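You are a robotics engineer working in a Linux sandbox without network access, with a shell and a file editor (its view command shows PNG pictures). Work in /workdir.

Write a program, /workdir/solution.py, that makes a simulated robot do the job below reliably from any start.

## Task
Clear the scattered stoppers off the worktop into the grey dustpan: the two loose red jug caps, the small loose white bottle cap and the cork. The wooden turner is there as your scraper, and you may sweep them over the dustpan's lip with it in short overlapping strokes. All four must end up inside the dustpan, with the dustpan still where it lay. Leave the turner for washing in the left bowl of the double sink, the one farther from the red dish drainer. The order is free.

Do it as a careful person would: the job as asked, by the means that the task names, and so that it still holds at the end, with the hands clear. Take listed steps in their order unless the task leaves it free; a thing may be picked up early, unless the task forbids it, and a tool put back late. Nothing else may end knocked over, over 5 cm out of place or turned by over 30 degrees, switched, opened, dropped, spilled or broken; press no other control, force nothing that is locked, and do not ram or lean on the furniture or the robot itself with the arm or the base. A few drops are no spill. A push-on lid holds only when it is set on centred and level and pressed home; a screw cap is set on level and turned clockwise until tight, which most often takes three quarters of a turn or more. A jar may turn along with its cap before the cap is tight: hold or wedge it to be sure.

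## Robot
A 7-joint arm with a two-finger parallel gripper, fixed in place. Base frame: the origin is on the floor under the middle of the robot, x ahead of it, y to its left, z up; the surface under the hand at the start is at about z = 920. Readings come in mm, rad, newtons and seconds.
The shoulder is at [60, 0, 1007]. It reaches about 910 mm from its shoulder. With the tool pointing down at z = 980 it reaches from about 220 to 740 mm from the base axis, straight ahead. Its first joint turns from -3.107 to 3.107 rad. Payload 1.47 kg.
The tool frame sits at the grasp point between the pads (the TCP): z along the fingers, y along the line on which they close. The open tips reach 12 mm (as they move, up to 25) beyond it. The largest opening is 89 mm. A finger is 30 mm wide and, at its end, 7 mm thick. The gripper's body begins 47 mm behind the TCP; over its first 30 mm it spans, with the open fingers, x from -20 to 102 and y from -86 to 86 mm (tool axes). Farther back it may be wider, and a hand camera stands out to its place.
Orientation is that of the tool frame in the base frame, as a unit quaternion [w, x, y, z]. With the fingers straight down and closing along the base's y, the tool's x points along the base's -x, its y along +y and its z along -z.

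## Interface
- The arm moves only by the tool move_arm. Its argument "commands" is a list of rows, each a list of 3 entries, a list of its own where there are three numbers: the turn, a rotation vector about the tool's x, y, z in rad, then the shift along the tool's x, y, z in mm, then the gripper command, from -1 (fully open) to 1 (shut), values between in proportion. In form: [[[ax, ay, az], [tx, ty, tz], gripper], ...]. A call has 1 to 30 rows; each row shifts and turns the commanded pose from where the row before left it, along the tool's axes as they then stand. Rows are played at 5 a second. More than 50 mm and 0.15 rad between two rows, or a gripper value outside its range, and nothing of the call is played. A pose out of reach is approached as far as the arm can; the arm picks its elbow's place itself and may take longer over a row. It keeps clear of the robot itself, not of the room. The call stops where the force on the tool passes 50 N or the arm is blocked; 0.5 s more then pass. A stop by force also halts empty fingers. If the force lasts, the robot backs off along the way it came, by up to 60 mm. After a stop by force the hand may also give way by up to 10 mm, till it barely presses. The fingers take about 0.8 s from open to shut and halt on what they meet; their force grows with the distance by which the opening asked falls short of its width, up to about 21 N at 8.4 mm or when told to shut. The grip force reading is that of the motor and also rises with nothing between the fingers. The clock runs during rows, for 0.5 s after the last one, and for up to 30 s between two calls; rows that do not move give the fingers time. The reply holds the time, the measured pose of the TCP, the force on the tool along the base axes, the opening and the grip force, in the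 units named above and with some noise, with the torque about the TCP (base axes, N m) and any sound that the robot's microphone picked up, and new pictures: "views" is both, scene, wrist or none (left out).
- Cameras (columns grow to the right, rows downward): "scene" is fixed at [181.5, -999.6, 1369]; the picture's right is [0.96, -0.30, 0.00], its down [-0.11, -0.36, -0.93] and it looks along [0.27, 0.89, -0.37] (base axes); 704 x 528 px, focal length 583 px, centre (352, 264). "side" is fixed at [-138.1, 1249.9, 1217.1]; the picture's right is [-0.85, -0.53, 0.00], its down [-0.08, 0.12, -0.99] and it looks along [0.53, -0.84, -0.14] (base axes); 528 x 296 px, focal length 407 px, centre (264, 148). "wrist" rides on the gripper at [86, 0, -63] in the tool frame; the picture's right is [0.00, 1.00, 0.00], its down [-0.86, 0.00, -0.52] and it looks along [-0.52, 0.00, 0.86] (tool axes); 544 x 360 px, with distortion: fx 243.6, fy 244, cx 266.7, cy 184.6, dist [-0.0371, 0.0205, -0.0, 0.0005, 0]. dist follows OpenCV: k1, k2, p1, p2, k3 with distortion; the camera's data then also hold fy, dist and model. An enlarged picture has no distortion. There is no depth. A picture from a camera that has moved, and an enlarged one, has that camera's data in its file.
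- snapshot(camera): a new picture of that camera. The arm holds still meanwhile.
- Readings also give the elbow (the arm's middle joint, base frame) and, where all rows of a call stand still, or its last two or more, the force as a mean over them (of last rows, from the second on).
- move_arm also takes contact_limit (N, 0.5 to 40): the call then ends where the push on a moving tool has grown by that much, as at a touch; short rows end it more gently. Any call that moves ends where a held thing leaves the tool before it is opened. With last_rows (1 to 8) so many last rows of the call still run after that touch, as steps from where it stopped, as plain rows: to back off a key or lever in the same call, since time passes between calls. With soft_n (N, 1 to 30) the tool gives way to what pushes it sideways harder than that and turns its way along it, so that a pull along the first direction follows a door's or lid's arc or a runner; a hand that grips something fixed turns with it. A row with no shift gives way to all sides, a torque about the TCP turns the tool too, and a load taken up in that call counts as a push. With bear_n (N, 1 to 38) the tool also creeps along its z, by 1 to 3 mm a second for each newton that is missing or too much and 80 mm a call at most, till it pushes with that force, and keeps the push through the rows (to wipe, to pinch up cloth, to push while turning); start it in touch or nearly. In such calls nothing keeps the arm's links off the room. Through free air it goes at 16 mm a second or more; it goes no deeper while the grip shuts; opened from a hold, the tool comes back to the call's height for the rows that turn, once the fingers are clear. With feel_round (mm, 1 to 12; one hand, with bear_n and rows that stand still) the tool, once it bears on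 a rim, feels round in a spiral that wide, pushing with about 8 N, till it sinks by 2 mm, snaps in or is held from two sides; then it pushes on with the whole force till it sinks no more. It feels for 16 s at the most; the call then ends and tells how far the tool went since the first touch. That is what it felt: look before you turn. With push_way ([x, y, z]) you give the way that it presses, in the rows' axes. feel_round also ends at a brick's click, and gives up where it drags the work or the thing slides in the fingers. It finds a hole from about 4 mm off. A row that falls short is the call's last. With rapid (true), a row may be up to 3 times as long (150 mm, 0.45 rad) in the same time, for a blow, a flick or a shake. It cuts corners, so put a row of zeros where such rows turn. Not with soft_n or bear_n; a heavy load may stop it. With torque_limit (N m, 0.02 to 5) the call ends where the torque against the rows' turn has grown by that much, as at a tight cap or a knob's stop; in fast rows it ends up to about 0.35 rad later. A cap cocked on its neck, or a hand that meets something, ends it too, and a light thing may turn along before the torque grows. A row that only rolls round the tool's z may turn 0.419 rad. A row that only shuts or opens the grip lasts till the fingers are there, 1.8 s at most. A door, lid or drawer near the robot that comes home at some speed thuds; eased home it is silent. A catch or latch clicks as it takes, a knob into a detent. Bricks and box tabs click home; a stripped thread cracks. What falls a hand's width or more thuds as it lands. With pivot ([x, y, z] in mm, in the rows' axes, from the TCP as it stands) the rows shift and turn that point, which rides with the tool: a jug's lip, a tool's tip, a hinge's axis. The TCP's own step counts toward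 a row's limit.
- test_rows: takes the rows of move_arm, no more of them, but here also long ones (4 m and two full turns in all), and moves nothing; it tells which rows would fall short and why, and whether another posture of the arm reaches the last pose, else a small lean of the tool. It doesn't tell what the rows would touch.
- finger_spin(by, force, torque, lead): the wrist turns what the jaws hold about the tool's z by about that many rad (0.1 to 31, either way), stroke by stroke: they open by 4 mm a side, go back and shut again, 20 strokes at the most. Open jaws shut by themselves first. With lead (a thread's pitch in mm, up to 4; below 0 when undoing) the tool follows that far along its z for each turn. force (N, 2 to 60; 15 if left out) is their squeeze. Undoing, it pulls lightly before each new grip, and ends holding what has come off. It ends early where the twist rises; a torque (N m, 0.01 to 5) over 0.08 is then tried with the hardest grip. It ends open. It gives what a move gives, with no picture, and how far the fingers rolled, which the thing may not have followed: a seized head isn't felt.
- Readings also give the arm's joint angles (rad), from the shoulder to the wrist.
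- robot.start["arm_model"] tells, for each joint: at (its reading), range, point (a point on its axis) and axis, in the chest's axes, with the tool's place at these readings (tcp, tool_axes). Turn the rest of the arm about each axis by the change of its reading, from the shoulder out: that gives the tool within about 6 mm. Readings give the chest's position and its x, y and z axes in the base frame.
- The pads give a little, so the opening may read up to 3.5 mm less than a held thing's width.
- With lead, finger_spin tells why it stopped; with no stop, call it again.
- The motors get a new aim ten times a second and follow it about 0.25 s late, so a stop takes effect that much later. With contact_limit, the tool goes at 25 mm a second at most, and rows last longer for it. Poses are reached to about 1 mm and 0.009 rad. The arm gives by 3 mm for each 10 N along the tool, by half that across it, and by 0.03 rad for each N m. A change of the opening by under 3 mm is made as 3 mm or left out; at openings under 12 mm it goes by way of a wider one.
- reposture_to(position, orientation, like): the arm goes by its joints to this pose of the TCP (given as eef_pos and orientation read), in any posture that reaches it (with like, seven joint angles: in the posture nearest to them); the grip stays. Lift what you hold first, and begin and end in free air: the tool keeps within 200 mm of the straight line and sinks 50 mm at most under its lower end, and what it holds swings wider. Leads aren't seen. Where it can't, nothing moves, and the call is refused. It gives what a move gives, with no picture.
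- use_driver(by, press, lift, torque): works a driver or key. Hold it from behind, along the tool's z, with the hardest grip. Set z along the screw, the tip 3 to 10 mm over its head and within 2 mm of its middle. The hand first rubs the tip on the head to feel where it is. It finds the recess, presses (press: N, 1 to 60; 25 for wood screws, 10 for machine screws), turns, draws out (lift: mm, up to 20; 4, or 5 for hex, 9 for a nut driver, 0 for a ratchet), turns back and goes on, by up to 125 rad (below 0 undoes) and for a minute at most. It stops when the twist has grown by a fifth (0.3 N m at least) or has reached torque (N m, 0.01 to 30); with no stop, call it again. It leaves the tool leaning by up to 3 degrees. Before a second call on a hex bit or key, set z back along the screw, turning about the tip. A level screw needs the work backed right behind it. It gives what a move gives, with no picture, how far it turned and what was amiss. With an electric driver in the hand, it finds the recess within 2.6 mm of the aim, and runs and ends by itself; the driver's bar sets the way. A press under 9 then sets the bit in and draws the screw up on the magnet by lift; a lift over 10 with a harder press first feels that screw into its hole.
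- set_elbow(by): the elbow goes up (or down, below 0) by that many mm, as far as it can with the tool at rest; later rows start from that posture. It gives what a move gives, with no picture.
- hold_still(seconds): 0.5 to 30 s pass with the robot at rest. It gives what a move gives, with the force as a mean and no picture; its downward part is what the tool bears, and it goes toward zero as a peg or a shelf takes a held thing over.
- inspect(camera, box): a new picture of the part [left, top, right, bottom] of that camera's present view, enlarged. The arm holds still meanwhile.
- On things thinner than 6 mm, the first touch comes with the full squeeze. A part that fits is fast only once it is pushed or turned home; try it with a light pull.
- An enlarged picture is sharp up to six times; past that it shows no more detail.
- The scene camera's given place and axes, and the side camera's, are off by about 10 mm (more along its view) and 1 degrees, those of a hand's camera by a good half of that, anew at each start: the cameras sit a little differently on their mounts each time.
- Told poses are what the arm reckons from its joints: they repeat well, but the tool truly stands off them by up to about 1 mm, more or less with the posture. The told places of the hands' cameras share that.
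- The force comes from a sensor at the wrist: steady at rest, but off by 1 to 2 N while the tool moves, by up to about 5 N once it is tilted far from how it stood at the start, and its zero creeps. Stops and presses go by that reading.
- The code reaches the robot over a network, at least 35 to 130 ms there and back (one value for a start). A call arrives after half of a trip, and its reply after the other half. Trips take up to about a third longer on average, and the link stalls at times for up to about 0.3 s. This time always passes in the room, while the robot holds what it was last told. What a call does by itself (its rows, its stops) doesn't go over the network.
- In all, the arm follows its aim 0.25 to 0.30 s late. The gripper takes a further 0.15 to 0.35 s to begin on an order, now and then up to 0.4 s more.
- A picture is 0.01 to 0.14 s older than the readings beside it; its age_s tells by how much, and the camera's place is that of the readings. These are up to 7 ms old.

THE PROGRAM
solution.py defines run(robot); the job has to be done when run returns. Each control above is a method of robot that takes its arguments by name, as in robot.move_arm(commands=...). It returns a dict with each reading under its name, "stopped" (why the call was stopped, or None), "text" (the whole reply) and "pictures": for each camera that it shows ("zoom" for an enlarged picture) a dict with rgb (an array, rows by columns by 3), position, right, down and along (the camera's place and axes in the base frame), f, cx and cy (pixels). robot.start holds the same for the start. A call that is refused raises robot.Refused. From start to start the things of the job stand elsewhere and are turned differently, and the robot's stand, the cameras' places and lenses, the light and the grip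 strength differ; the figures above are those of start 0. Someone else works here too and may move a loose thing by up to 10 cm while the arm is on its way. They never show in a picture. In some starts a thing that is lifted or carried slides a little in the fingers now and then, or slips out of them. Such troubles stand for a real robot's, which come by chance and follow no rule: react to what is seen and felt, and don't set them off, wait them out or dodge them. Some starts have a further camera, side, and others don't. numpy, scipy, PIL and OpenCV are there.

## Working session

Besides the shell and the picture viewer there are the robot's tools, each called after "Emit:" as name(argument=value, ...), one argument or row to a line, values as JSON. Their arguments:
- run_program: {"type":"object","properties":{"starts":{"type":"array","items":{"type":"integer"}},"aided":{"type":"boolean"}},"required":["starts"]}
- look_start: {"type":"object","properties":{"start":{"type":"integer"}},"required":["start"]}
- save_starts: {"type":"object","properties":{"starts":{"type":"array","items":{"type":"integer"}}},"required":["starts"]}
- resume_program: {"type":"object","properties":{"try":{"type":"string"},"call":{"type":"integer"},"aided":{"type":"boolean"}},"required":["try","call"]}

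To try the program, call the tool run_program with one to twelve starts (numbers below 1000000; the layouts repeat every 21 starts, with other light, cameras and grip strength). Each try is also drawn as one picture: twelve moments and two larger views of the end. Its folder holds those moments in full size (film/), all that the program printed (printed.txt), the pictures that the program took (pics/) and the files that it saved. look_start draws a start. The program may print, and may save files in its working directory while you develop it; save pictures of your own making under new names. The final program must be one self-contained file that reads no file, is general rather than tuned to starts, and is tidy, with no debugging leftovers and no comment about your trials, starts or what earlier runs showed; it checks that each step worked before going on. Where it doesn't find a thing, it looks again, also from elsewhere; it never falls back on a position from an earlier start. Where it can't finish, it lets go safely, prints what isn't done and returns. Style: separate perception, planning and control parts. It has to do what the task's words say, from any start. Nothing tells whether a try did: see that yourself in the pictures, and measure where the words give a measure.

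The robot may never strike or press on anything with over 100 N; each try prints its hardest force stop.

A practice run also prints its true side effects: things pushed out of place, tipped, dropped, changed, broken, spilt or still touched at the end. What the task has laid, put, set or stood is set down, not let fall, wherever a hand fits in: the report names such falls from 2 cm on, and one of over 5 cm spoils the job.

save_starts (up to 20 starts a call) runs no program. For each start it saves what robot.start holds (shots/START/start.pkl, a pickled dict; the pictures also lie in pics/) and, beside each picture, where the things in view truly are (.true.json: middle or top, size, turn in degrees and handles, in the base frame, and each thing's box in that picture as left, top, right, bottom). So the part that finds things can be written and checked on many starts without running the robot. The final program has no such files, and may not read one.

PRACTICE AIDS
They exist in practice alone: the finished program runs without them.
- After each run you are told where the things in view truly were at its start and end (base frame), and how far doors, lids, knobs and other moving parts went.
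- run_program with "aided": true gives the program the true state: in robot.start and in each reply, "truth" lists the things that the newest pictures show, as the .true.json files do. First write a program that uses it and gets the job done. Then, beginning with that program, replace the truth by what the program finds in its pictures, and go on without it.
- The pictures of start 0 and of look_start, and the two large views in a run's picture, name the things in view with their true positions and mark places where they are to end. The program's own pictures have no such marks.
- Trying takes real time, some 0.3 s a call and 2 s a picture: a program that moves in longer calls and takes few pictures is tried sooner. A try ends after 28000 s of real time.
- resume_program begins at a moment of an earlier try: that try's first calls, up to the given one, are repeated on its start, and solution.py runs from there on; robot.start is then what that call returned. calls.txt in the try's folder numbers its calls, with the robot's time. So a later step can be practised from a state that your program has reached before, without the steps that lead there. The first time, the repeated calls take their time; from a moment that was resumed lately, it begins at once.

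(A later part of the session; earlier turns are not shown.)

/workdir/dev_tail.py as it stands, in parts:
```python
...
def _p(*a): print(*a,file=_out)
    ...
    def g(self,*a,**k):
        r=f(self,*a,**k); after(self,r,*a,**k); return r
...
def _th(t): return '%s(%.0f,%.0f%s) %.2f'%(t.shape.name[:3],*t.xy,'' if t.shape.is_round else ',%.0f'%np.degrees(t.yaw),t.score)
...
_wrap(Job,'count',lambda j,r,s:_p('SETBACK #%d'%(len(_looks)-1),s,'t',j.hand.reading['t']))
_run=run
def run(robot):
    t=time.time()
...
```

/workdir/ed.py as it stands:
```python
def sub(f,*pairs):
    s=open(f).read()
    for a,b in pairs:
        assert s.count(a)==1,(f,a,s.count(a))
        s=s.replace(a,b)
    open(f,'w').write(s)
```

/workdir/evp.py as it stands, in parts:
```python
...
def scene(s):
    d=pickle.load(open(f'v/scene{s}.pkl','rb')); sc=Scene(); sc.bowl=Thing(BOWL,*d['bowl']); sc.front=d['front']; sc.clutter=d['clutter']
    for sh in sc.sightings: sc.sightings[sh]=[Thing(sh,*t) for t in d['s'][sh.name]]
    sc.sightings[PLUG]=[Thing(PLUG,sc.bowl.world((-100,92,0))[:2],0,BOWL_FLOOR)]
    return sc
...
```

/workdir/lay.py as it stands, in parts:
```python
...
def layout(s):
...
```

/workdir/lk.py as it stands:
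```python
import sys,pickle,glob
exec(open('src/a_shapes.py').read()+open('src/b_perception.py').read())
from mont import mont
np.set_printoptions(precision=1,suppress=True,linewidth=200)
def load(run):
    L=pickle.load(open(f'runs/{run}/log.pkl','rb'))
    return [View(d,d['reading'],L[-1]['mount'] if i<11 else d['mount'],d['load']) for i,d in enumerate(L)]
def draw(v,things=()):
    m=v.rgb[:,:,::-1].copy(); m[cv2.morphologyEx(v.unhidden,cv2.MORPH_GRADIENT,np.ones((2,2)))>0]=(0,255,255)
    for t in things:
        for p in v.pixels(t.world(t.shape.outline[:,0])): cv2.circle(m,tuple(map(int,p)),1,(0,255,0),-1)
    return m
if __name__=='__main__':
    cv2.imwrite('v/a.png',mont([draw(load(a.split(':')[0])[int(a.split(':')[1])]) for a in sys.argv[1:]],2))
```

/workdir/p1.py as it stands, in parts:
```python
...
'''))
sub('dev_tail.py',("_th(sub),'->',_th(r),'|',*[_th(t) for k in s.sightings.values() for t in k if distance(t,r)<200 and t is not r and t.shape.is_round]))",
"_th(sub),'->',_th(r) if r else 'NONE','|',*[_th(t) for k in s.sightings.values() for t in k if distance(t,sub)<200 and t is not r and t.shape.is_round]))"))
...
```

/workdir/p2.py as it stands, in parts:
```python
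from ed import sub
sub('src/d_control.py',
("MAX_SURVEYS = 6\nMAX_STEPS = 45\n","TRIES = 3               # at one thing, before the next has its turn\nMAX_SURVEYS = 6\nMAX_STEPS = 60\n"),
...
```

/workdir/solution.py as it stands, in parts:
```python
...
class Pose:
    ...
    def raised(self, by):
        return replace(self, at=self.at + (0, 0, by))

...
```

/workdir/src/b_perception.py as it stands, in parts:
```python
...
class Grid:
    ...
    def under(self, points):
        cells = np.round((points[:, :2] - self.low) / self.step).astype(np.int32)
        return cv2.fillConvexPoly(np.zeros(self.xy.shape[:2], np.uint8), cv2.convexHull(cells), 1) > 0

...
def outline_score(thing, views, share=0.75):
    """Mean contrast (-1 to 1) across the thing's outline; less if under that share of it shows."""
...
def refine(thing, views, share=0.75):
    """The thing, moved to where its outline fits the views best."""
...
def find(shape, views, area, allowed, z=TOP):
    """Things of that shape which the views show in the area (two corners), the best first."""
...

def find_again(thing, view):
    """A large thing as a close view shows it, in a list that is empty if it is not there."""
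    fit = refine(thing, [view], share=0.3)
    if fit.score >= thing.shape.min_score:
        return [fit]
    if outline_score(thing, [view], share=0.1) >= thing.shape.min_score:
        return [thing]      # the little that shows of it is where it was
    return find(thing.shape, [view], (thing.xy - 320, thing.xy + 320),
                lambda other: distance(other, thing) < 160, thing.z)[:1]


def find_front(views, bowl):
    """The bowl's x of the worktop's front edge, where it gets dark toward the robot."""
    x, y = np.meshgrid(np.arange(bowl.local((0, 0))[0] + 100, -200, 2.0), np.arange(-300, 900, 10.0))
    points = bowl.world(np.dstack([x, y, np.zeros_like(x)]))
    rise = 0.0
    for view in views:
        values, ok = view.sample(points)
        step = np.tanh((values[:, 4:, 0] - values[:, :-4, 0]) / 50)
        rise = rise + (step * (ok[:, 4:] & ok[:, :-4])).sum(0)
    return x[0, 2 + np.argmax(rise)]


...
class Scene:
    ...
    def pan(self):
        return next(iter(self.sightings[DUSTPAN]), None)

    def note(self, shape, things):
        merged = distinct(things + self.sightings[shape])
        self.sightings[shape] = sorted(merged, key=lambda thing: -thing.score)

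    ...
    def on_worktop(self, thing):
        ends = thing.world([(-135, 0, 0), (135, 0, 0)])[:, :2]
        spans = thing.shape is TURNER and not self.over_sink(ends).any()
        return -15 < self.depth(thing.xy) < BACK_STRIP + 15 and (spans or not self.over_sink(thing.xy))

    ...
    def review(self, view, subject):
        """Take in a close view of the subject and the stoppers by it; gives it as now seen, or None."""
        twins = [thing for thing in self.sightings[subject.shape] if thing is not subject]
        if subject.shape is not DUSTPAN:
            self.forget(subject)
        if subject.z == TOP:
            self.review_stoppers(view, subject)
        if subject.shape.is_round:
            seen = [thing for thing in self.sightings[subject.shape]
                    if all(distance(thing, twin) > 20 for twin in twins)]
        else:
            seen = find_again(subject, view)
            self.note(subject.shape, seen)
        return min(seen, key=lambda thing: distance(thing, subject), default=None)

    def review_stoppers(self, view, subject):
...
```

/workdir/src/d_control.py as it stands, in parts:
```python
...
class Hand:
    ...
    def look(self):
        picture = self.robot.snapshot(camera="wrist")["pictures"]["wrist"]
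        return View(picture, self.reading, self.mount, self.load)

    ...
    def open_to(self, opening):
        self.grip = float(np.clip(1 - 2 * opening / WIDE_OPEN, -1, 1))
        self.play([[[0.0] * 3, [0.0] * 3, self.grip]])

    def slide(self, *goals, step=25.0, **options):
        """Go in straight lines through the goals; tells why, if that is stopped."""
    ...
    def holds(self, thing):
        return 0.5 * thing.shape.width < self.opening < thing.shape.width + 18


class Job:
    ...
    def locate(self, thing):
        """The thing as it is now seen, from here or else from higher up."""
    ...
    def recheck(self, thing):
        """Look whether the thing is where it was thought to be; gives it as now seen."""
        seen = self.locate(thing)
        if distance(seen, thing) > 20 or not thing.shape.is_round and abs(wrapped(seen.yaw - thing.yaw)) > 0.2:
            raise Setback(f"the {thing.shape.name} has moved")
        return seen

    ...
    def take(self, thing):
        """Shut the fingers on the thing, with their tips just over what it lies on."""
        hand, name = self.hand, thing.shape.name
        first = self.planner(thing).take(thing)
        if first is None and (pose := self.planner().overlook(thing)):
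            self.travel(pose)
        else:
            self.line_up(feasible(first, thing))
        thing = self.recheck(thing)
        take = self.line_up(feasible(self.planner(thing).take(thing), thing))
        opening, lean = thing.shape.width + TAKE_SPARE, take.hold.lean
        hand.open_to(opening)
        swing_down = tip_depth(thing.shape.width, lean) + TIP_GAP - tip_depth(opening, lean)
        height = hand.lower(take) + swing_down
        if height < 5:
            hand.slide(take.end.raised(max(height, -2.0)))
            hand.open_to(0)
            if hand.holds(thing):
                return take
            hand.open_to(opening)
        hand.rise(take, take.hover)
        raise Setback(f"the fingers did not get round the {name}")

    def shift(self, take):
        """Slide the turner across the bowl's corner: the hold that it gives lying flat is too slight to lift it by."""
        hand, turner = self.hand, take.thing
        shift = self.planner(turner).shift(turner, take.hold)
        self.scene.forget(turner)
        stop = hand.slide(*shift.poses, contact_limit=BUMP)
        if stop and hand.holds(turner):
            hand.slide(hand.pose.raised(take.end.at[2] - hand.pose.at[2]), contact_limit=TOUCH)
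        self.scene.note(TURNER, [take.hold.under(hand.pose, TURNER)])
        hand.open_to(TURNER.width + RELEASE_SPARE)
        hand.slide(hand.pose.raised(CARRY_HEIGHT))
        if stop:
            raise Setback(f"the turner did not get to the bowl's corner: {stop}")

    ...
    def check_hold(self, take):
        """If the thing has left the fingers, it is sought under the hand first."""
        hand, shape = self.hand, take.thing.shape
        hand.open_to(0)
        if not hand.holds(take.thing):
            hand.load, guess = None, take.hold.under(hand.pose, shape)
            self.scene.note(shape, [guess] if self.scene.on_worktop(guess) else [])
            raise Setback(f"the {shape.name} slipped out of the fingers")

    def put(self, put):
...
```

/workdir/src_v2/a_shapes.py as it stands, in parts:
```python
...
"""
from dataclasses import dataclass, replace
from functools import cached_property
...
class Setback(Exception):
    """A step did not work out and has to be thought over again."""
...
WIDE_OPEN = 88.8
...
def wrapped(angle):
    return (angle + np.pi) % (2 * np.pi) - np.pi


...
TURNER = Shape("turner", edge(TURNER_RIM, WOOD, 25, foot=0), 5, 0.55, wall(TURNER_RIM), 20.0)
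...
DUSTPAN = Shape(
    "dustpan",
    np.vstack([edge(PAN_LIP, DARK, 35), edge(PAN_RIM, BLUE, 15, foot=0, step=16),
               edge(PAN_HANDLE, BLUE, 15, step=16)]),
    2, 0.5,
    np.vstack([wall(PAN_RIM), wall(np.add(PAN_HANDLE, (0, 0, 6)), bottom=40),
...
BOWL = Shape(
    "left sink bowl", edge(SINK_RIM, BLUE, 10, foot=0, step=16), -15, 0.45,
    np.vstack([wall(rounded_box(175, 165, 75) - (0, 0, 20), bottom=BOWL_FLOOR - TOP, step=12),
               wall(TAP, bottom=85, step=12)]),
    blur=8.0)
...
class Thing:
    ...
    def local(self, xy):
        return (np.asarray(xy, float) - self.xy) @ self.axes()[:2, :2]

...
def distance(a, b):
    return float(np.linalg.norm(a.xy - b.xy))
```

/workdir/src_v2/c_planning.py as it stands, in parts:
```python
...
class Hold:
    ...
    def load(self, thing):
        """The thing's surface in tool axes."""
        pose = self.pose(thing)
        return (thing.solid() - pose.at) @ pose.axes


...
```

```bash
cd /workdir && export OMP_NUM_THREADS=1 && tail -32 runs/023_start16/out.txt | cut -c1-220; grep -n "tur" runs/023_start18/out.txt | cut -c1-200; sed -n '/SETBACK/,$p' runs/023_start19/out.txt | cut -c1-200 | head -40; python lk.py 023_start16:23 023_start16:24 023_start16:25 023_start18:24
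```

```text
review #18 dus(12,683,-98) 0.88 -> dus(13,684,-98) 0.66 | red(45,612) 0.98 red(-33,626) 0.71
  lower white cap L10 lee 15 h 3.5 dxy [0.  0.5] F [0.1, 0.3, 0.7] w 31.2 t 127.1 
review #19 whi(68,661) 1.00 -> whi(67,660) 1.00 | red(-35,626) 0.98 red(44,612) 0.98
review #20 cor(269,408) 0.96 -> cor(268,407) 0.96 |
  lower cork L10 lee 16 h -2.6 dxy [-0.   0.4] F [0.1, -0.3, 0.8] w 49.8 t 141.9 
  shut 23.6 28.5 z 947.3 [-0.1, -0.1, 0.4]
  shut 23.6 28.3 z 999.4 [0.1, 0.2, 0.3]
review #21 dus(13,684,-98) 0.66 -> dus(12,685,-97) 0.70 | red(-35,626) 0.98 red(46,613) 0.79 whi(67,661) 1.00
  lower cork L10 lee 16 h 2.9 dxy [ 0.4 -0.4] F [0.0, 0.1, 1.1] w 23.6 t 155.1 
review #22 cor(-46,677) 1.00 -> cor(-44,675) 0.99 | red(-32,624) 0.96 red(47,611) 0.96 whi(69,660) 1.00
review #23 tur(519,378,14) 0.89 -> tur(519,376,14) 0.96 |
  lower turner L0 lee 16 h 4.6 dxy [-0.1  0.5] F [-0.4, -0.1, 0.9] w 46.0 t 170.7 
SETBACK #23 the fingers did not get round the turner t 172.7
review #24 tur(519,376,14) 0.96 -> tur(511,381,14) 0.56 |
  lower turner L0 lee 16 h 4.6 dxy [ 0.1 -0.2] F [-0.4, 0.1, 0.8] w 45.6 t 181.1 
SETBACK #24 the fingers did not get round the turner t 182.9
review #25 tur(511,381,14) 0.56 -> tur(496,377,15) 0.64 |
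  lower turner L0 lee 16 h 4.5 dxy [-0.1 -0.1] F [-0.7, -0.1, 0.7] w 46.4 t 192.4 
SETBACK #25 the fingers did not get round the turner t 194.2
survey lef(724,185,45) 0.77 dus(15,687,-99) 0.83 red(-35,631) 0.93 red(42,618) 0.93 whi(66,665) 0.96 cor(-47,682) 0.90 tur(466,370,14) 0.93 sin(592,183) 0.89
review #37 tur(466,370,14) 0.93 -> tur(466,369,14) 0.96 |
  lower turner L0 lee 16 h -2.2 dxy [-0.1  0.2] F [-0.4, -0.3, 0.7] w 46.0 t 243.9 
  shut 20.1 27.3 z 945.7 [-0.2, 0.0, 0.2]
  SWING None [ 0.4  0.2  0.   1.6 -0.   1.4 -1.2] [ 0.3  0.2  0.1  1.6 -0.   1.4 -1.2]
review #38 tur(552,178,90) 1.00 -> tur(553,176,90) 0.94 | sin(592,183) 0.89
  lower turner L0 lee 10 h -7.7 dxy [-0.5  0.1] F [-0.3, 0.2, 0.4] w 46.0 t 269.1 NO TOUCH
  shut 19.8 28.0 z 931.2 [0.2, 0.2, 0.0]
  shut 19.8 28.1 z 931.2 [0.1, 0.0, 0.2]
  lower turner L0 lee 16 h -0.4 dxy [0.5 0.6] F [0.3, -0.1, 0.5] w 19.8 t 279.6 
review #39 tur(695,157,90) 1.00 -> tur(697,161,90) 0.98 | sin(592,183) 0.89
review #40 dus(15,687,-99) 0.83 -> dus(14,684,-98) 0.93 | red(44,614) 0.99 red(-34,627) 0.98 whi(67,661) 1.00 cor(-46,679) 0.98
real 745
1:survey lef(591,-328,-1) 0.78 dus(437,505,-122) 0.88 red(389,250) 0.96 red(499,180) 0.93 whi(369,140) 0.95 cor(667,378) 0.85 tur(442,-49,27) 0.95 sin(492,-239) 0.97
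31:review #23 tur(442,-49,27) 0.95 -> tur(439,-50,26) 0.96 | sin(492,-239) 0.97
32:  lower turner L0 lee 16 h -2.4 dxy [0.4 0.1] F [-0.2, 0.0, 0.7] w 46.0 t 167.9 
35:review #24 tur(468,-211,44) 1.00 -> tur(510,-168,44) 0.83 | sin(492,-239) 0.97
36:SETBACK #24 the turner has moved t 184.9
38:review #25 tur(510,-168,44) 0.83 -> tur(511,-167,44) 0.92 | sin(492,-239) 0.97
39:  lower turner L0 lee 16 h -2.6 dxy [0.  0.2] F [-0.5, 0.3, 1.2] w 46.8 t 195.9 
42:review #26 tur(468,-211,44) 1.00 -> tur(466,-211,44) 0.93 | sin(492,-239) 0.97
43:  lower turner L0 lee 10 h -7.5 dxy [-0.1  0.4] F [0.2, 0.2, 0.3] w 46.0 t 219.4 NO TOUCH
46:  lower turner L0 lee 16 h -1.0 dxy [-0.5 -0.5] F [-0.1, 0.2, 0.6] w 19.6 t 230.3 
47:review #27 tur(572,-328,44) 1.00 -> tur(572,-326,44) 0.98 | sin(492,-239) 0.97
SETBACK #14 the arm did not get through: the held thing left the tool; the commanded pose is now the measured one t 90.5
  shut 0.0 22.4 z 988.7 [-0.1, 0.0, 0.2]
SETBACK #14 the red cap slipped out of the fingers t 91.3
review #15 whi(421,139) 0.89 -> whi(422,139) 0.98 |
  lower white cap L10 lee 16 h -3.8 dxy [-0.1 -0.3] F [-0.3, -0.4, 0.8] w 58.0 t 106.5 
  shut 31.1 27.6 z 946.9 [0.2, -0.1, 0.1]
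  shut 31.1 28.1 z 998.9 [0.1, -0.3, -0.1]
review #16 dus(471,641,-78) 0.73 -> dus(470,641,-79) 0.70 | red(506,558) 1.00 red(430,552) 0.98 red(528,531) 0.81
  lower white cap L10 lee 16 h 3.2 dxy [0.3 0.2] F [-0.2, -0.3, 0.5] w 31.1 t 122.3 
review #17 whi(438,606) 1.00 -> whi(439,602) 1.00 | red(506,558) 1.00 red(431,552) 0.98 red(528,531) 0.81
review #18 cor(664,275) 0.85 -> cor(662,274) 0.94 |
  lower cork L20 lee 16 h -2.7 dxy [-0.2  0.4] F [-0.4, -0.3, 0.7] w 50.0 t 137.9 
  shut 23.2 27.9 z 948.9 [-0.2, -0.4, 0.0]
  shut 23.2 27.6 z 998.9 [-0.3, 0.0, -0.4]
review #19 dus(470,641,-79) 0.70 -> dus(467,641,-79) 0.86 | red(506,558) 1.00 red(431,552) 0.98 red(528,531) 0.81 whi(439,602) 1.00
  lower cork L20 lee 16 h 4.1 dxy [0.1 0.2] F [-0.2, -0.1, 0.7] w 23.2 t 151.1 
review #20 cor(530,613) 1.00 -> cor(531,611) 0.99 | red(523,533) 0.98 red(429,553) 0.96 whi(438,603) 0.99
review #21 red(523,533) 0.98 -> red(522,536) 0.98 | red(428,554) 0.98 whi(437,604) 0.99 cor(531,614) 0.99
  lower red cap L10 lee 16 h -1.6 dxy [-0.2  0.1] F [-0.2, -0.9, 0.9] w 70.7 t 166.4 
  shut 45.5 27.1 z 950.6 [-0.5, -0.8, 2.6]
  shut 45.5 28.1 z 997.1 [-0.3, -0.2, -0.1]
review #22 dus(467,641,-79) 0.86 -> dus(466,641,-78) 0.76 | red(428,554) 0.98 whi(436,604) 0.88 cor(531,612) 0.99
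  lower red cap L10 lee 12 h 4.1 dxy [0.3 0.1] F [-0.2, -0.2, 0.6] w 45.5 t 177.3 
review #23 red(500,570) 1.00 -> red(501,569) 0.98 | red(429,553) 0.97 whi(436,604) 0.88 cor(531,612) 0.99
  SWING None [-0.1 -0.1  0.   1.8 -0.   1.4  0.4] [-0.  -0.1 -0.1  1.8 -0.   1.4  0.4]
review #24 tur(492,-25,-29) 0.94 -> tur(490,-24,-30) 0.97 |
  lower turner L0 lee 16 h -2.3 dxy [ 0.4 -0.2] F [-0.5, -0.4, 1.2] w 45.5 t 191.8 
  shut 20.0 27.8 z 945.5 [-0.2, -0.4, 0.6]
review #25 tur(517,-212,45) 1.00 -> tur(518,-213,44) 0.94 | sin(544,-239) 0.92
  lower turner L0 lee 10 h -8.6 dxy [0.6 0.3] F [0.3, -0.1, 0.0] w 45.5 t 214.7 NO TOUCH
  shut 19.6 28.2 z 931.8 [0.2, -0.2, -0.2]
  shut 19.6 27.4 z 931.8 [0.4, -0.3, -0.2]
  lower turner L0 lee 16 h -0.4 dxy [ 0.8 -0.1] F [-0.3, -0.2, 0.2] w 20.0 t 225.1 
review #26 tur(622,-329,44) 1.00 -> tur(624,-327,44) 0.97 | sin(544,-239) 0.92
  SWING None [ 1.   0.   0.   1.8 -0.   0.8  0. ] [ 0.9  0.   0.1  1.8 -0.   0.8  0. ]
review #27 dus(466,641,-78) 0.76 -> dus(465,642,-78) 0.92 | red(502,571) 0.99 red(431,556) 0.99 whi(439,604) 1.00 cor(533,614) 0.98
real 650
```

View /workdir/v/a.png

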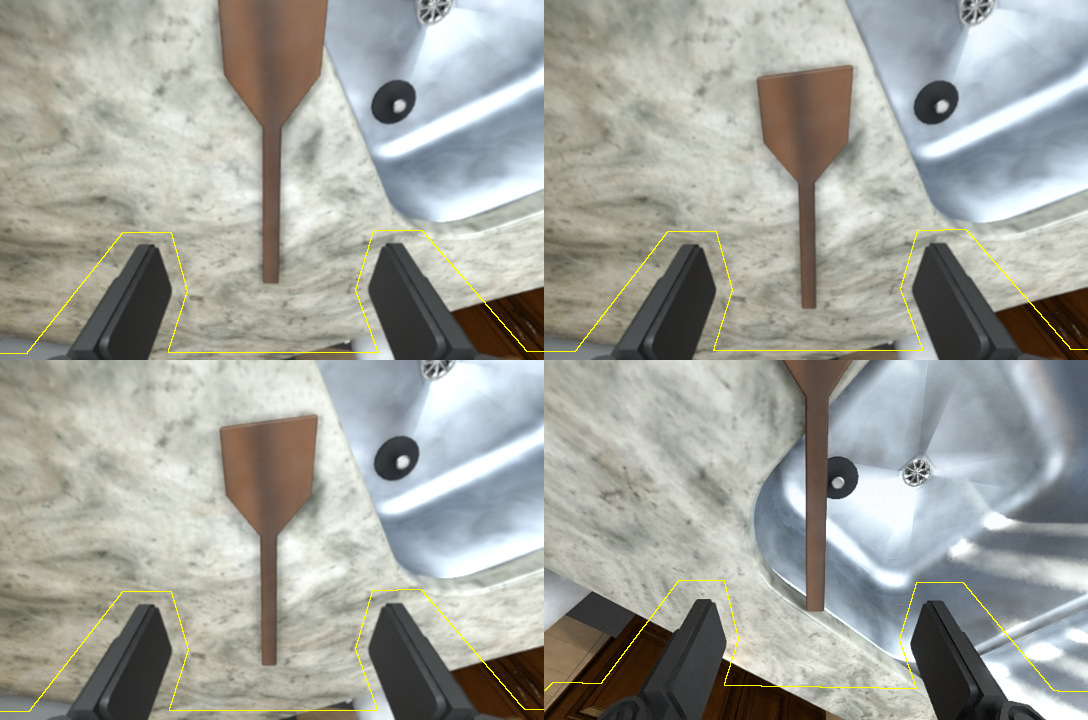

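```bash
cd /workdir && ls runs/023_start18 runs/023_start18/film; sed -n '95,125p' runs/023_start18/calls.txt | cut -c1-260; python lk.py 023_start18:23 023_start18:24 023_start18:25 023_start18:26
```

```text
runs/023_start18:
calls.txt
film
film.png
log.pkl
out.txt
pics
printed.txt
solution.py

runs/023_start18/film:
00_0s.png
01_16s.png
02_47s.png
03_64s.png
04_83s.png
05_94s.png
06_111s.png
07_124s.png
08_145s.png
09_179s.png
10_207s.png
11_244s.png
95 147.5 s reposture_to
96 147.6 s snapshot
97 149.9 s move_arm
98 151.4 s move_arm
99 153.6 s move_arm
100 154.8 s move_arm
101 156.7 s move_arm
102 158.2 s move_arm
103 158.3 s snapshot
104 160.7 s reposture_to
105 160.9 s snapshot
106 162.5 s move_arm
107 163.8 s move_arm
108 165.4 s move_arm
109 167.9 s move_arm
110 168.8 s move_arm
111 170.8 s move_arm
112 179.2 s move_arm
113 180.7 s move_arm
114 181.8 s move_arm
115 183.7 s move_arm
116 184.9 s reposture_to
117 185.1 s snapshot
118 187.9 s reposture_to
119 188.1 s snapshot
120 189.7 s move_arm
121 191.0 s move_arm
122 193.3 s move_arm
123 195.9 s move_arm
124 196.8 s move_arm
125 198.5 s move_arm
```

View /workdir/v/a.png

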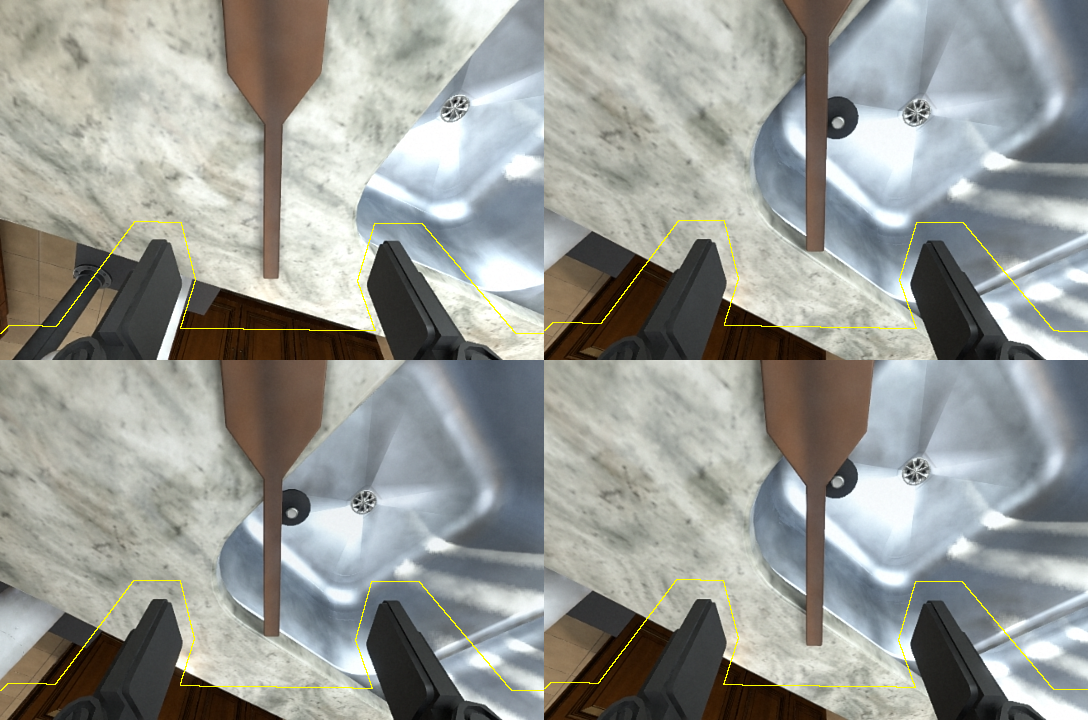

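```bash
cd /workdir && export OMP_NUM_THREADS=1 && ls shots | tr '\n' ' '; ls shots/21 shots/21/pics; python - <<'EOF'
import json,glob
d=json.load(open(glob.glob('shots/21/pics/*scene*.true.json')[0]))
print(str(d)[:900])
EOF
head -40 ev.py
```

```text
0 1 10 11 12 13 14 15 16 17 18 19 2 20 21 22 3 4 42 5 6 7 8 9 shots/21:
pics
start.pkl

shots/21/pics:
000_scene.json
000_scene.png
000_scene.true.json
000_side.json
000_side.png
000_side.true.json
000_wrist.json
000_wrist.png
000_wrist.true.json
{'time_s': 0.0, 'things': [{'name': 'lid', 'centre': [440.0, 200.0, 927.0], 'size': [45.0, 44.0, 14.0], 'yaw': -90.0, 'tilt': 0, 'foot_top_z': [920.0, 934.0], 'box': [367, 212, 386, 232]}, {'name': 'dustpan', 'centre': [450.0, 680.0, 952.0], 'size': [343.0, 245.0, 64.0], 'yaw': -76.0, 'tilt': 0, 'foot_top_z': [920.0, 984.0], 'handles': [[421.0, 795.0, 969.0]], 'box': [137, 263, 299, 407]}, {'name': 'lid', 'centre': [550.0, 130.0, 927.0], 'size': [45.0, 44.0, 14.0], 'yaw': -90.0, 'tilt': 0, 'foot_top_z': [920.0, 934.0], 'box': [357, 169, 376, 187]}, {'name': 'lid', 'centre': [420.0, 90.0, 928.0], 'size': [32.0, 32.0, 16.0], 'yaw': -90.0, 'tilt': 0, 'foot_top_z': [920.0, 936.0], 'box': [410, 193, 424, 208]}, {'name': 'bottle cork', 'centre': [650.0, 100.0, 935.0], 'size': [24.0, 24.0, 30.0], 'yaw': -175.0, 'tilt': 0, 'foot_top_z': [920.0, 950.0], 'box': [343, 138, 352, 153]}, {'name': 'woo
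import sys,pickle,time,glob,os
exec(open('src/a_shapes.py').read()+open('src/b_perception.py').read())
import lay
from mont import mont
np.set_printoptions(precision=1,suppress=True,linewidth=200)
cv2.setNumThreads(1)
def views(s):
    L=pickle.load(open(glob.glob(f'runs/01[01]_start{s}/log.pkl')[0],'rb'))
    f=f'v/mount{s}.npy'
    if os.path.exists(f): return [View(p,r,np.load(f)) for p,r in L]
    V=[View(p,r,np.zeros(6)) for p,r in L]; t=time.time(); m=calibrate(V); np.save(f,m)
    print('cal',np.degrees(m[:3]),m[3:],'%.1fs'%(time.time()-t))
    return V
def truth(s):
    G={RED_CAP:[],WHITE_CAP:[],CORK:[],BOWL:[Thing(BOWL,np.array([592.,-329]),0.)]}
    for o in lay.layout(s%21):
        k=o['name'];c=np.array(o.get('centre',o.get('top'))[:2]); y=np.radians(o.get('yaw',0))
        if k=='lid': sh=RED_CAP if o['size'][0]>40 else WHITE_CAP; G[sh].append(Thing(sh,c))
        if k=='bottle cork': G[CORK].append(Thing(CORK,c))
        if k=='dustpan': G[DUSTPAN]=[Thing(DUSTPAN,c,y)]
        if k=='wooden turner': G[TURNER]=[Thing(TURNER,c,y+np.pi/2)]
        if k=='left sink bowl': G[BOWL]=[Thing(BOWL,c,y+np.pi/2)]
    return G
def report(F,G):
    hit=[];false=[]
    for f in F:
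        g=min(G,key=lambda g:distance(f,g)); dy=np.degrees((f.yaw-g.yaw+np.pi)%(2*np.pi)-np.pi)
        if distance(f,g)<25 and (f.shape.is_round or abs(dy)<15): hit.append('%02.0f/%.0f'%(100*f.score,distance(f,g))+('' if f.shape.is_round else '/%.0fd'%dy))
        else: false.append(f.score)
    return '%s%s'%(' '.join(hit[:len(G)]) or 'MISS',' F%02.0f'%(100*max(false)) if false else '')
def mosaic(S,xy,z=920):
    import warnings; warnings.simplefilter('ignore')
    A=[]
    for v in S:
        px=v.pixels(np.dstack([xy,np.full(xy.shape[:2],z)])); ok=cv2.remap(v.unhidden,px,None,1)==255
        A.append(np.where(ok[...,None],cv2.remap(v.rgb,px,None,1).astype(np.float32),np.nan))
    return np.nan_to_num(np.nanmedian(A,0))[:,:,::-1]
def counter_xy(bowl,step=4,x=(-380,330),y=(1300,-400)):
    Y,X=np.meshgrid(np.arange(y[0],y[1],-step),np.arange(x[1],x[0],-step))
    return bowl.world(np.dstack([X,Y,0*X]))[...,:2]
```

```bash
cd /workdir && export OMP_NUM_THREADS=1 && cat lay.py | head -20; cat > t6.py <<'EOF'
import re,glob,lay
from lk import *
def true(s,name):
    for o in lay.layout(s%21):
        if o['name']==name: return np.array(o.get('centre',o.get('top'))[:2]),np.radians(o['yaw'])
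rows=[];sv=[]
for d in sorted(glob.glob('runs/02[23]_*')):
    s=int(d.split('start')[1]); V=load(d[5:]); xy,yaw=true(s,'dustpan'); T=Thing(DUSTPAN,xy,yaw); pan=None
    for l in open(d+'/out.txt'):
        if l.startswith('survey') and pan is None:
            m=re.search(r'dus\((-?\d+),(-?\d+),(-?\d+)\)',l); pan=Thing(DUSTPAN,np.array([float(m[1]),float(m[2])]),np.radians(float(m[3])))
            m=re.search(r'lef\((-?\d+),(-?\d+),(-?\d+)\)',l); b=true(s,'left sink bowl')
            print(s,'survey pan',T.local(pan.xy),'%.1f'%np.degrees(wrapped(pan.yaw-yaw)),'bowl',Thing(BOWL,b[0],b[1]+np.pi/2).local([float(m[1]),float(m[2])]) if b else None,end=' | ')
        m=re.match(r'review #(\d+) dus',l)
        if m:
            v=V[int(m[1])]; f=refine(pan,[v],.3); g=refine(pan,[v])
            print('%.0f(%.2f,%.2f,%.2f)'%(distance(f,T),f.score,g.score,outline_score(pan,[v],.1)),end=' ')
    print()
EOF
python t6.py
```

```text
import json,glob,pickle,numpy as np
def layout(s):
    T={}
    fs=glob.glob(f'shots/{s}/pics/*.true.json')
    for f in fs:
        for o in json.load(open(f))['things']:
            c=o.get('centre',o.get('top'))
            if 'size' not in o: continue
            T[(o['name'],tuple(c))]=o
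    return list(T.values())
if __name__=='__main__':
  for s in range(21):
    L=layout(s); out=[]
    for o in sorted(L,key=lambda o:(o['name'],o['size'][0])):
        c=o.get('centre',o.get('top'))
        n={'lid':'r' if o['size'][0]>40 else 'w','bottle cork':'c','dustpan':'PAN','wooden turner':'T','left sink bowl':'B'}.get(o['name'],o['name'])
        out.append('%s(%d,%d%s)'%(n,c[0],c[1],'' if n in 'rwc' else ',%d'%o['yaw']))
    print(s,' '.join(out))
10 survey pan [1. 1.] 0.0 bowl [-1. -2.] | 1(0.91,0.37,0.88) 4(0.33,0.00,0.67) 4(0.61,0.00,0.69) 1(0.91,0.83,0.90) 1(0.87,0.75,0.85) 
12 survey pan [ 3.9 -1.4] 0.0 bowl [2. 3.] | 4(0.83,0.47,0.79) 1(0.57,0.00,0.76) 3(0.90,0.63,0.88) 5(0.85,0.47,0.81) 4(0.86,0.86,0.85) 
13 survey pan [-2.1 -3.6] 0.0 bowl [-4.2  2.8] | 1(0.87,0.54,0.73) 3(0.94,0.39,0.84) 4(0.74,0.48,0.60) 4(0.81,0.51,0.61) 3(0.90,0.90,0.89) 
14 survey pan [ 2.2 -0.5] 1.0 bowl [-2.1 -0.7] | 3(0.79,0.33,0.70) 3(0.88,0.45,0.82) 3(0.91,0.91,0.84) 3(0.84,0.64,0.80) 3(0.86,0.85,0.83) 
15 survey pan [1.8 2.4] 0.0 bowl [-3.5  0.7] | 2(0.90,0.42,0.81) 3(0.92,0.90,0.91) 3(0.72,0.29,0.70) 3(0.91,0.86,0.89) 3(0.90,0.90,0.90) 
5 survey pan [3.  1.1] -1.0 bowl [-3.5 -0.7] | 3(0.85,0.41,0.70) 2(0.91,0.64,0.83) 2(0.93,0.77,0.88) 2(0.72,0.29,0.67) 3(0.89,0.86,0.86) 
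7 survey pan [ 3.2 -0.2] 0.0 bowl [-4.9 -2.1] | 3(0.75,0.30,0.81) 3(0.67,0.00,0.88) 3(0.89,0.51,0.88) 3(0.57,0.00,0.79) 3(0.92,0.92,0.91) 
9 survey pan [ 1. -1.] -1.0 bowl None | 2(0.92,0.41,0.78) 2(0.50,0.00,0.69) 2(0.69,0.00,0.72) 2(0.90,0.82,0.86) 1(0.83,0.81,0.82) 
16 survey pan [-3.2  1.6] 0.0 bowl [ 0.  -2.8] | 2(0.74,0.35,0.65) 1(0.88,0.56,0.66) 1(0.66,0.39,0.62) 2(0.70,0.49,0.63) 2(0.93,0.93,0.86) 
17 survey pan [ 3.2 -0.1] 0.0 bowl [-0.7  2.1] | 3(0.73,0.29,0.81) 2(0.65,0.00,0.87) 3(0.76,0.44,0.74) 3(0.77,0.55,0.74) 3(0.89,0.89,0.89) 
18 survey pan [ 2.4 -2. ] 0.0 bowl [-1.  1.] | 4(0.87,0.45,0.85) 3(0.95,0.58,0.91) 13(0.65,0.40,0.54) 4(0.76,0.51,0.75) 3(0.91,0.86,0.90) 
19 survey pan [ 1.  -0.2] 1.0 bowl [0. 0.] | 6(0.73,0.00,0.72) 5(0.70,0.31,0.46) 3(0.86,0.70,0.76) 2(0.76,0.30,0.77) 1(0.92,0.92,0.90) 
20 survey pan [ 5.2 -2.9] 0.0 bowl [1.4 4.2] | 7(0.80,0.31,0.91) 5(0.81,0.32,0.87) 6(0.85,0.43,0.80) 5(0.86,0.65,0.83) 6(0.89,0.89,0.86) 
43 survey pan [-0.9  0.5] 1.0 bowl [-2.8  2.8] | 4(0.94,0.58,0.85) 1(0.96,0.78,0.89) 5(0.33,0.00,0.58) 1(0.88,0.88,0.83) 
44 survey pan [ 0.5 -3.1] -1.0 bowl [ 1. -1.] | 4(0.87,0.37,0.83) 4(0.86,0.50,0.82) 1(0.78,0.32,0.66) 2(0.87,0.70,0.77) 2(0.88,0.88,0.81) 
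45 survey pan [-1.9 -1.1] 0.0 bowl [-0.7  0.7] | 7(0.83,0.00,0.81) 2(0.91,0.61,0.83) 5(0.70,0.37,0.57) 2(0.91,0.63,0.90) 1(0.90,0.90,0.89) 
```

```bash
cd /workdir && export OMP_NUM_THREADS=1 && cat > p3.py <<'EOF'
from ed import sub
s=open('src/b_perception.py').read()
a,b=s.index('def find_again'),s.index('def find_front')
s=s[:a]+'''def find_again(thing, view):
    """A large thing in a close view, or None.  As only a part may show, its known place counts more."""
    known = replace(thing, score=outline_score(thing, [view], share=0.1))
    others = find(thing.shape, [view], (thing.xy - 320, thing.xy + 320),
                  lambda other: distance(other, thing) < 160, thing.z)
    fits = [known] + [refine(guess, [view], share=0.3) for guess in [thing, *others]]
    best = max(fits, key=lambda fit: fit.score + 0.15 * (fit is known))
    return best if best.score >= thing.shape.min_score else None


def has_moved(thing, seen):
    turned = not thing.shape.is_round and abs(wrapped(seen.yaw - thing.yaw)) > 0.2
    return turned or distance(seen, thing) > 20


'''+s[b:]
open('src/b_perception.py','w').write(s)
sub('src/b_perception.py',
('''        if subject.shape.is_round:
            seen = [thing for thing in self.sightings[subject.shape]
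                    if all(distance(thing, twin) > 20 for twin in twins)]
        else:
            seen = find_again(subject, view)
            self.note(subject.shape, seen)
        return min(seen, key=lambda thing: distance(thing, subject), default=None)
''','''        if subject.shape.is_round:
            fresh = [thing for thing in self.sightings[subject.shape]
                     if all(distance(thing, twin) > 20 for twin in twins)]
            return min(fresh, key=lambda thing: distance(thing, subject), default=None)
        if seen := find_again(subject, view):
            self.sightings[subject.shape] = [seen]
        return seen
'''))
sub('src/a_shapes.py',("from dataclasses import","from contextlib import suppress\nfrom dataclasses import"))
sub('src/d_control.py',
("        if distance(seen, thing) > 20 or not thing.shape.is_round and abs(wrapped(seen.yaw - thing.yaw)) > 0.2:\n","        if has_moved(thing, seen):\n"),
('''            hand.slide(take.end.raised(max(height, -2.0)))
            hand.open_to(0)
            if hand.holds(thing):
                return take
            hand.open_to(opening)
''','''            hand.slide(take.end.raised(max(height, -2.0)))
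            if self.pinch(thing):
                return take
            hand.open_to(opening)
'''),
('''    def shift(self, take):
''','''    def pinch(self, thing):
        """Shut the fingers; tells whether they have the thing as planned."""
        if thing.shape is TURNER:   # its handle feels the same all along
            seen = find_again(thing, self.hand.look())
            if seen and has_moved(thing, seen):
                return False
        self.hand.open_to(0)
        return self.hand.holds(thing)

    def shift(self, take):
'''),
('''        """If the thing has left the fingers, it is sought under the hand first."""
        hand, shape = self.hand, take.thing.shape
        hand.open_to(0)
        if not hand.holds(take.thing):
            hand.load, guess = None, take.hold.under(hand.pose, shape)
            self.scene.note(shape, [guess] if self.scene.on_worktop(guess) else [])
            raise Setback(f"the {shape.name} slipped out of the fingers")
''','''        """If the thing has left the fingers, look under the hand for it."""
        hand, shape = self.hand, take.thing.shape
        hand.open_to(0)
        if not hand.holds(take.thing):
            hand.load = None
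            hand.open_to(WIDE_OPEN)
            with suppress(Setback):
                self.locate(take.hold.under(hand.pose, shape))
            raise Setback(f"the {shape.name} slipped out of the fingers")
'''))
s=open('dev_tail.py').read()
s=s.replace("_run=run\n","""_fa=find_again
def find_again(t,v):
    t0=time.process_time(); r=_fa(t,v); _p('  again #%d'%(len(_looks)-1),_th(t),'->',_th(r) if r else 'NONE','cpu %.1f'%(time.process_time()-t0)); return r
_run=run
""")
open('dev_tail.py','w').write(s)
EOF
python p3.py && cat src/*.py dev_tail.py > solution.py && python -c "import solution" ; rm -f out.txt; cat > t7.py <<'EOF'
from lk import *
import time
V=load('023_start16'); T=Thing(TURNER,np.array([519.,376]),np.radians(14))
for i in (23,24,25):
    t=time.time(); r=find_again(T,V[i]); print(r.xy,np.degrees(r.yaw),r.score,time.time()-t)
EOF
python t7.py
```

```text
[519. 376.] 14.0 0.9573171381876313 0.3904612064361572
[466.6 369.3] 14.3350165062983 0.9591062537296091 0.3689725399017334
[466.5 369.1] 14.331280577581987 0.9548851302194619 0.375751256942749
```

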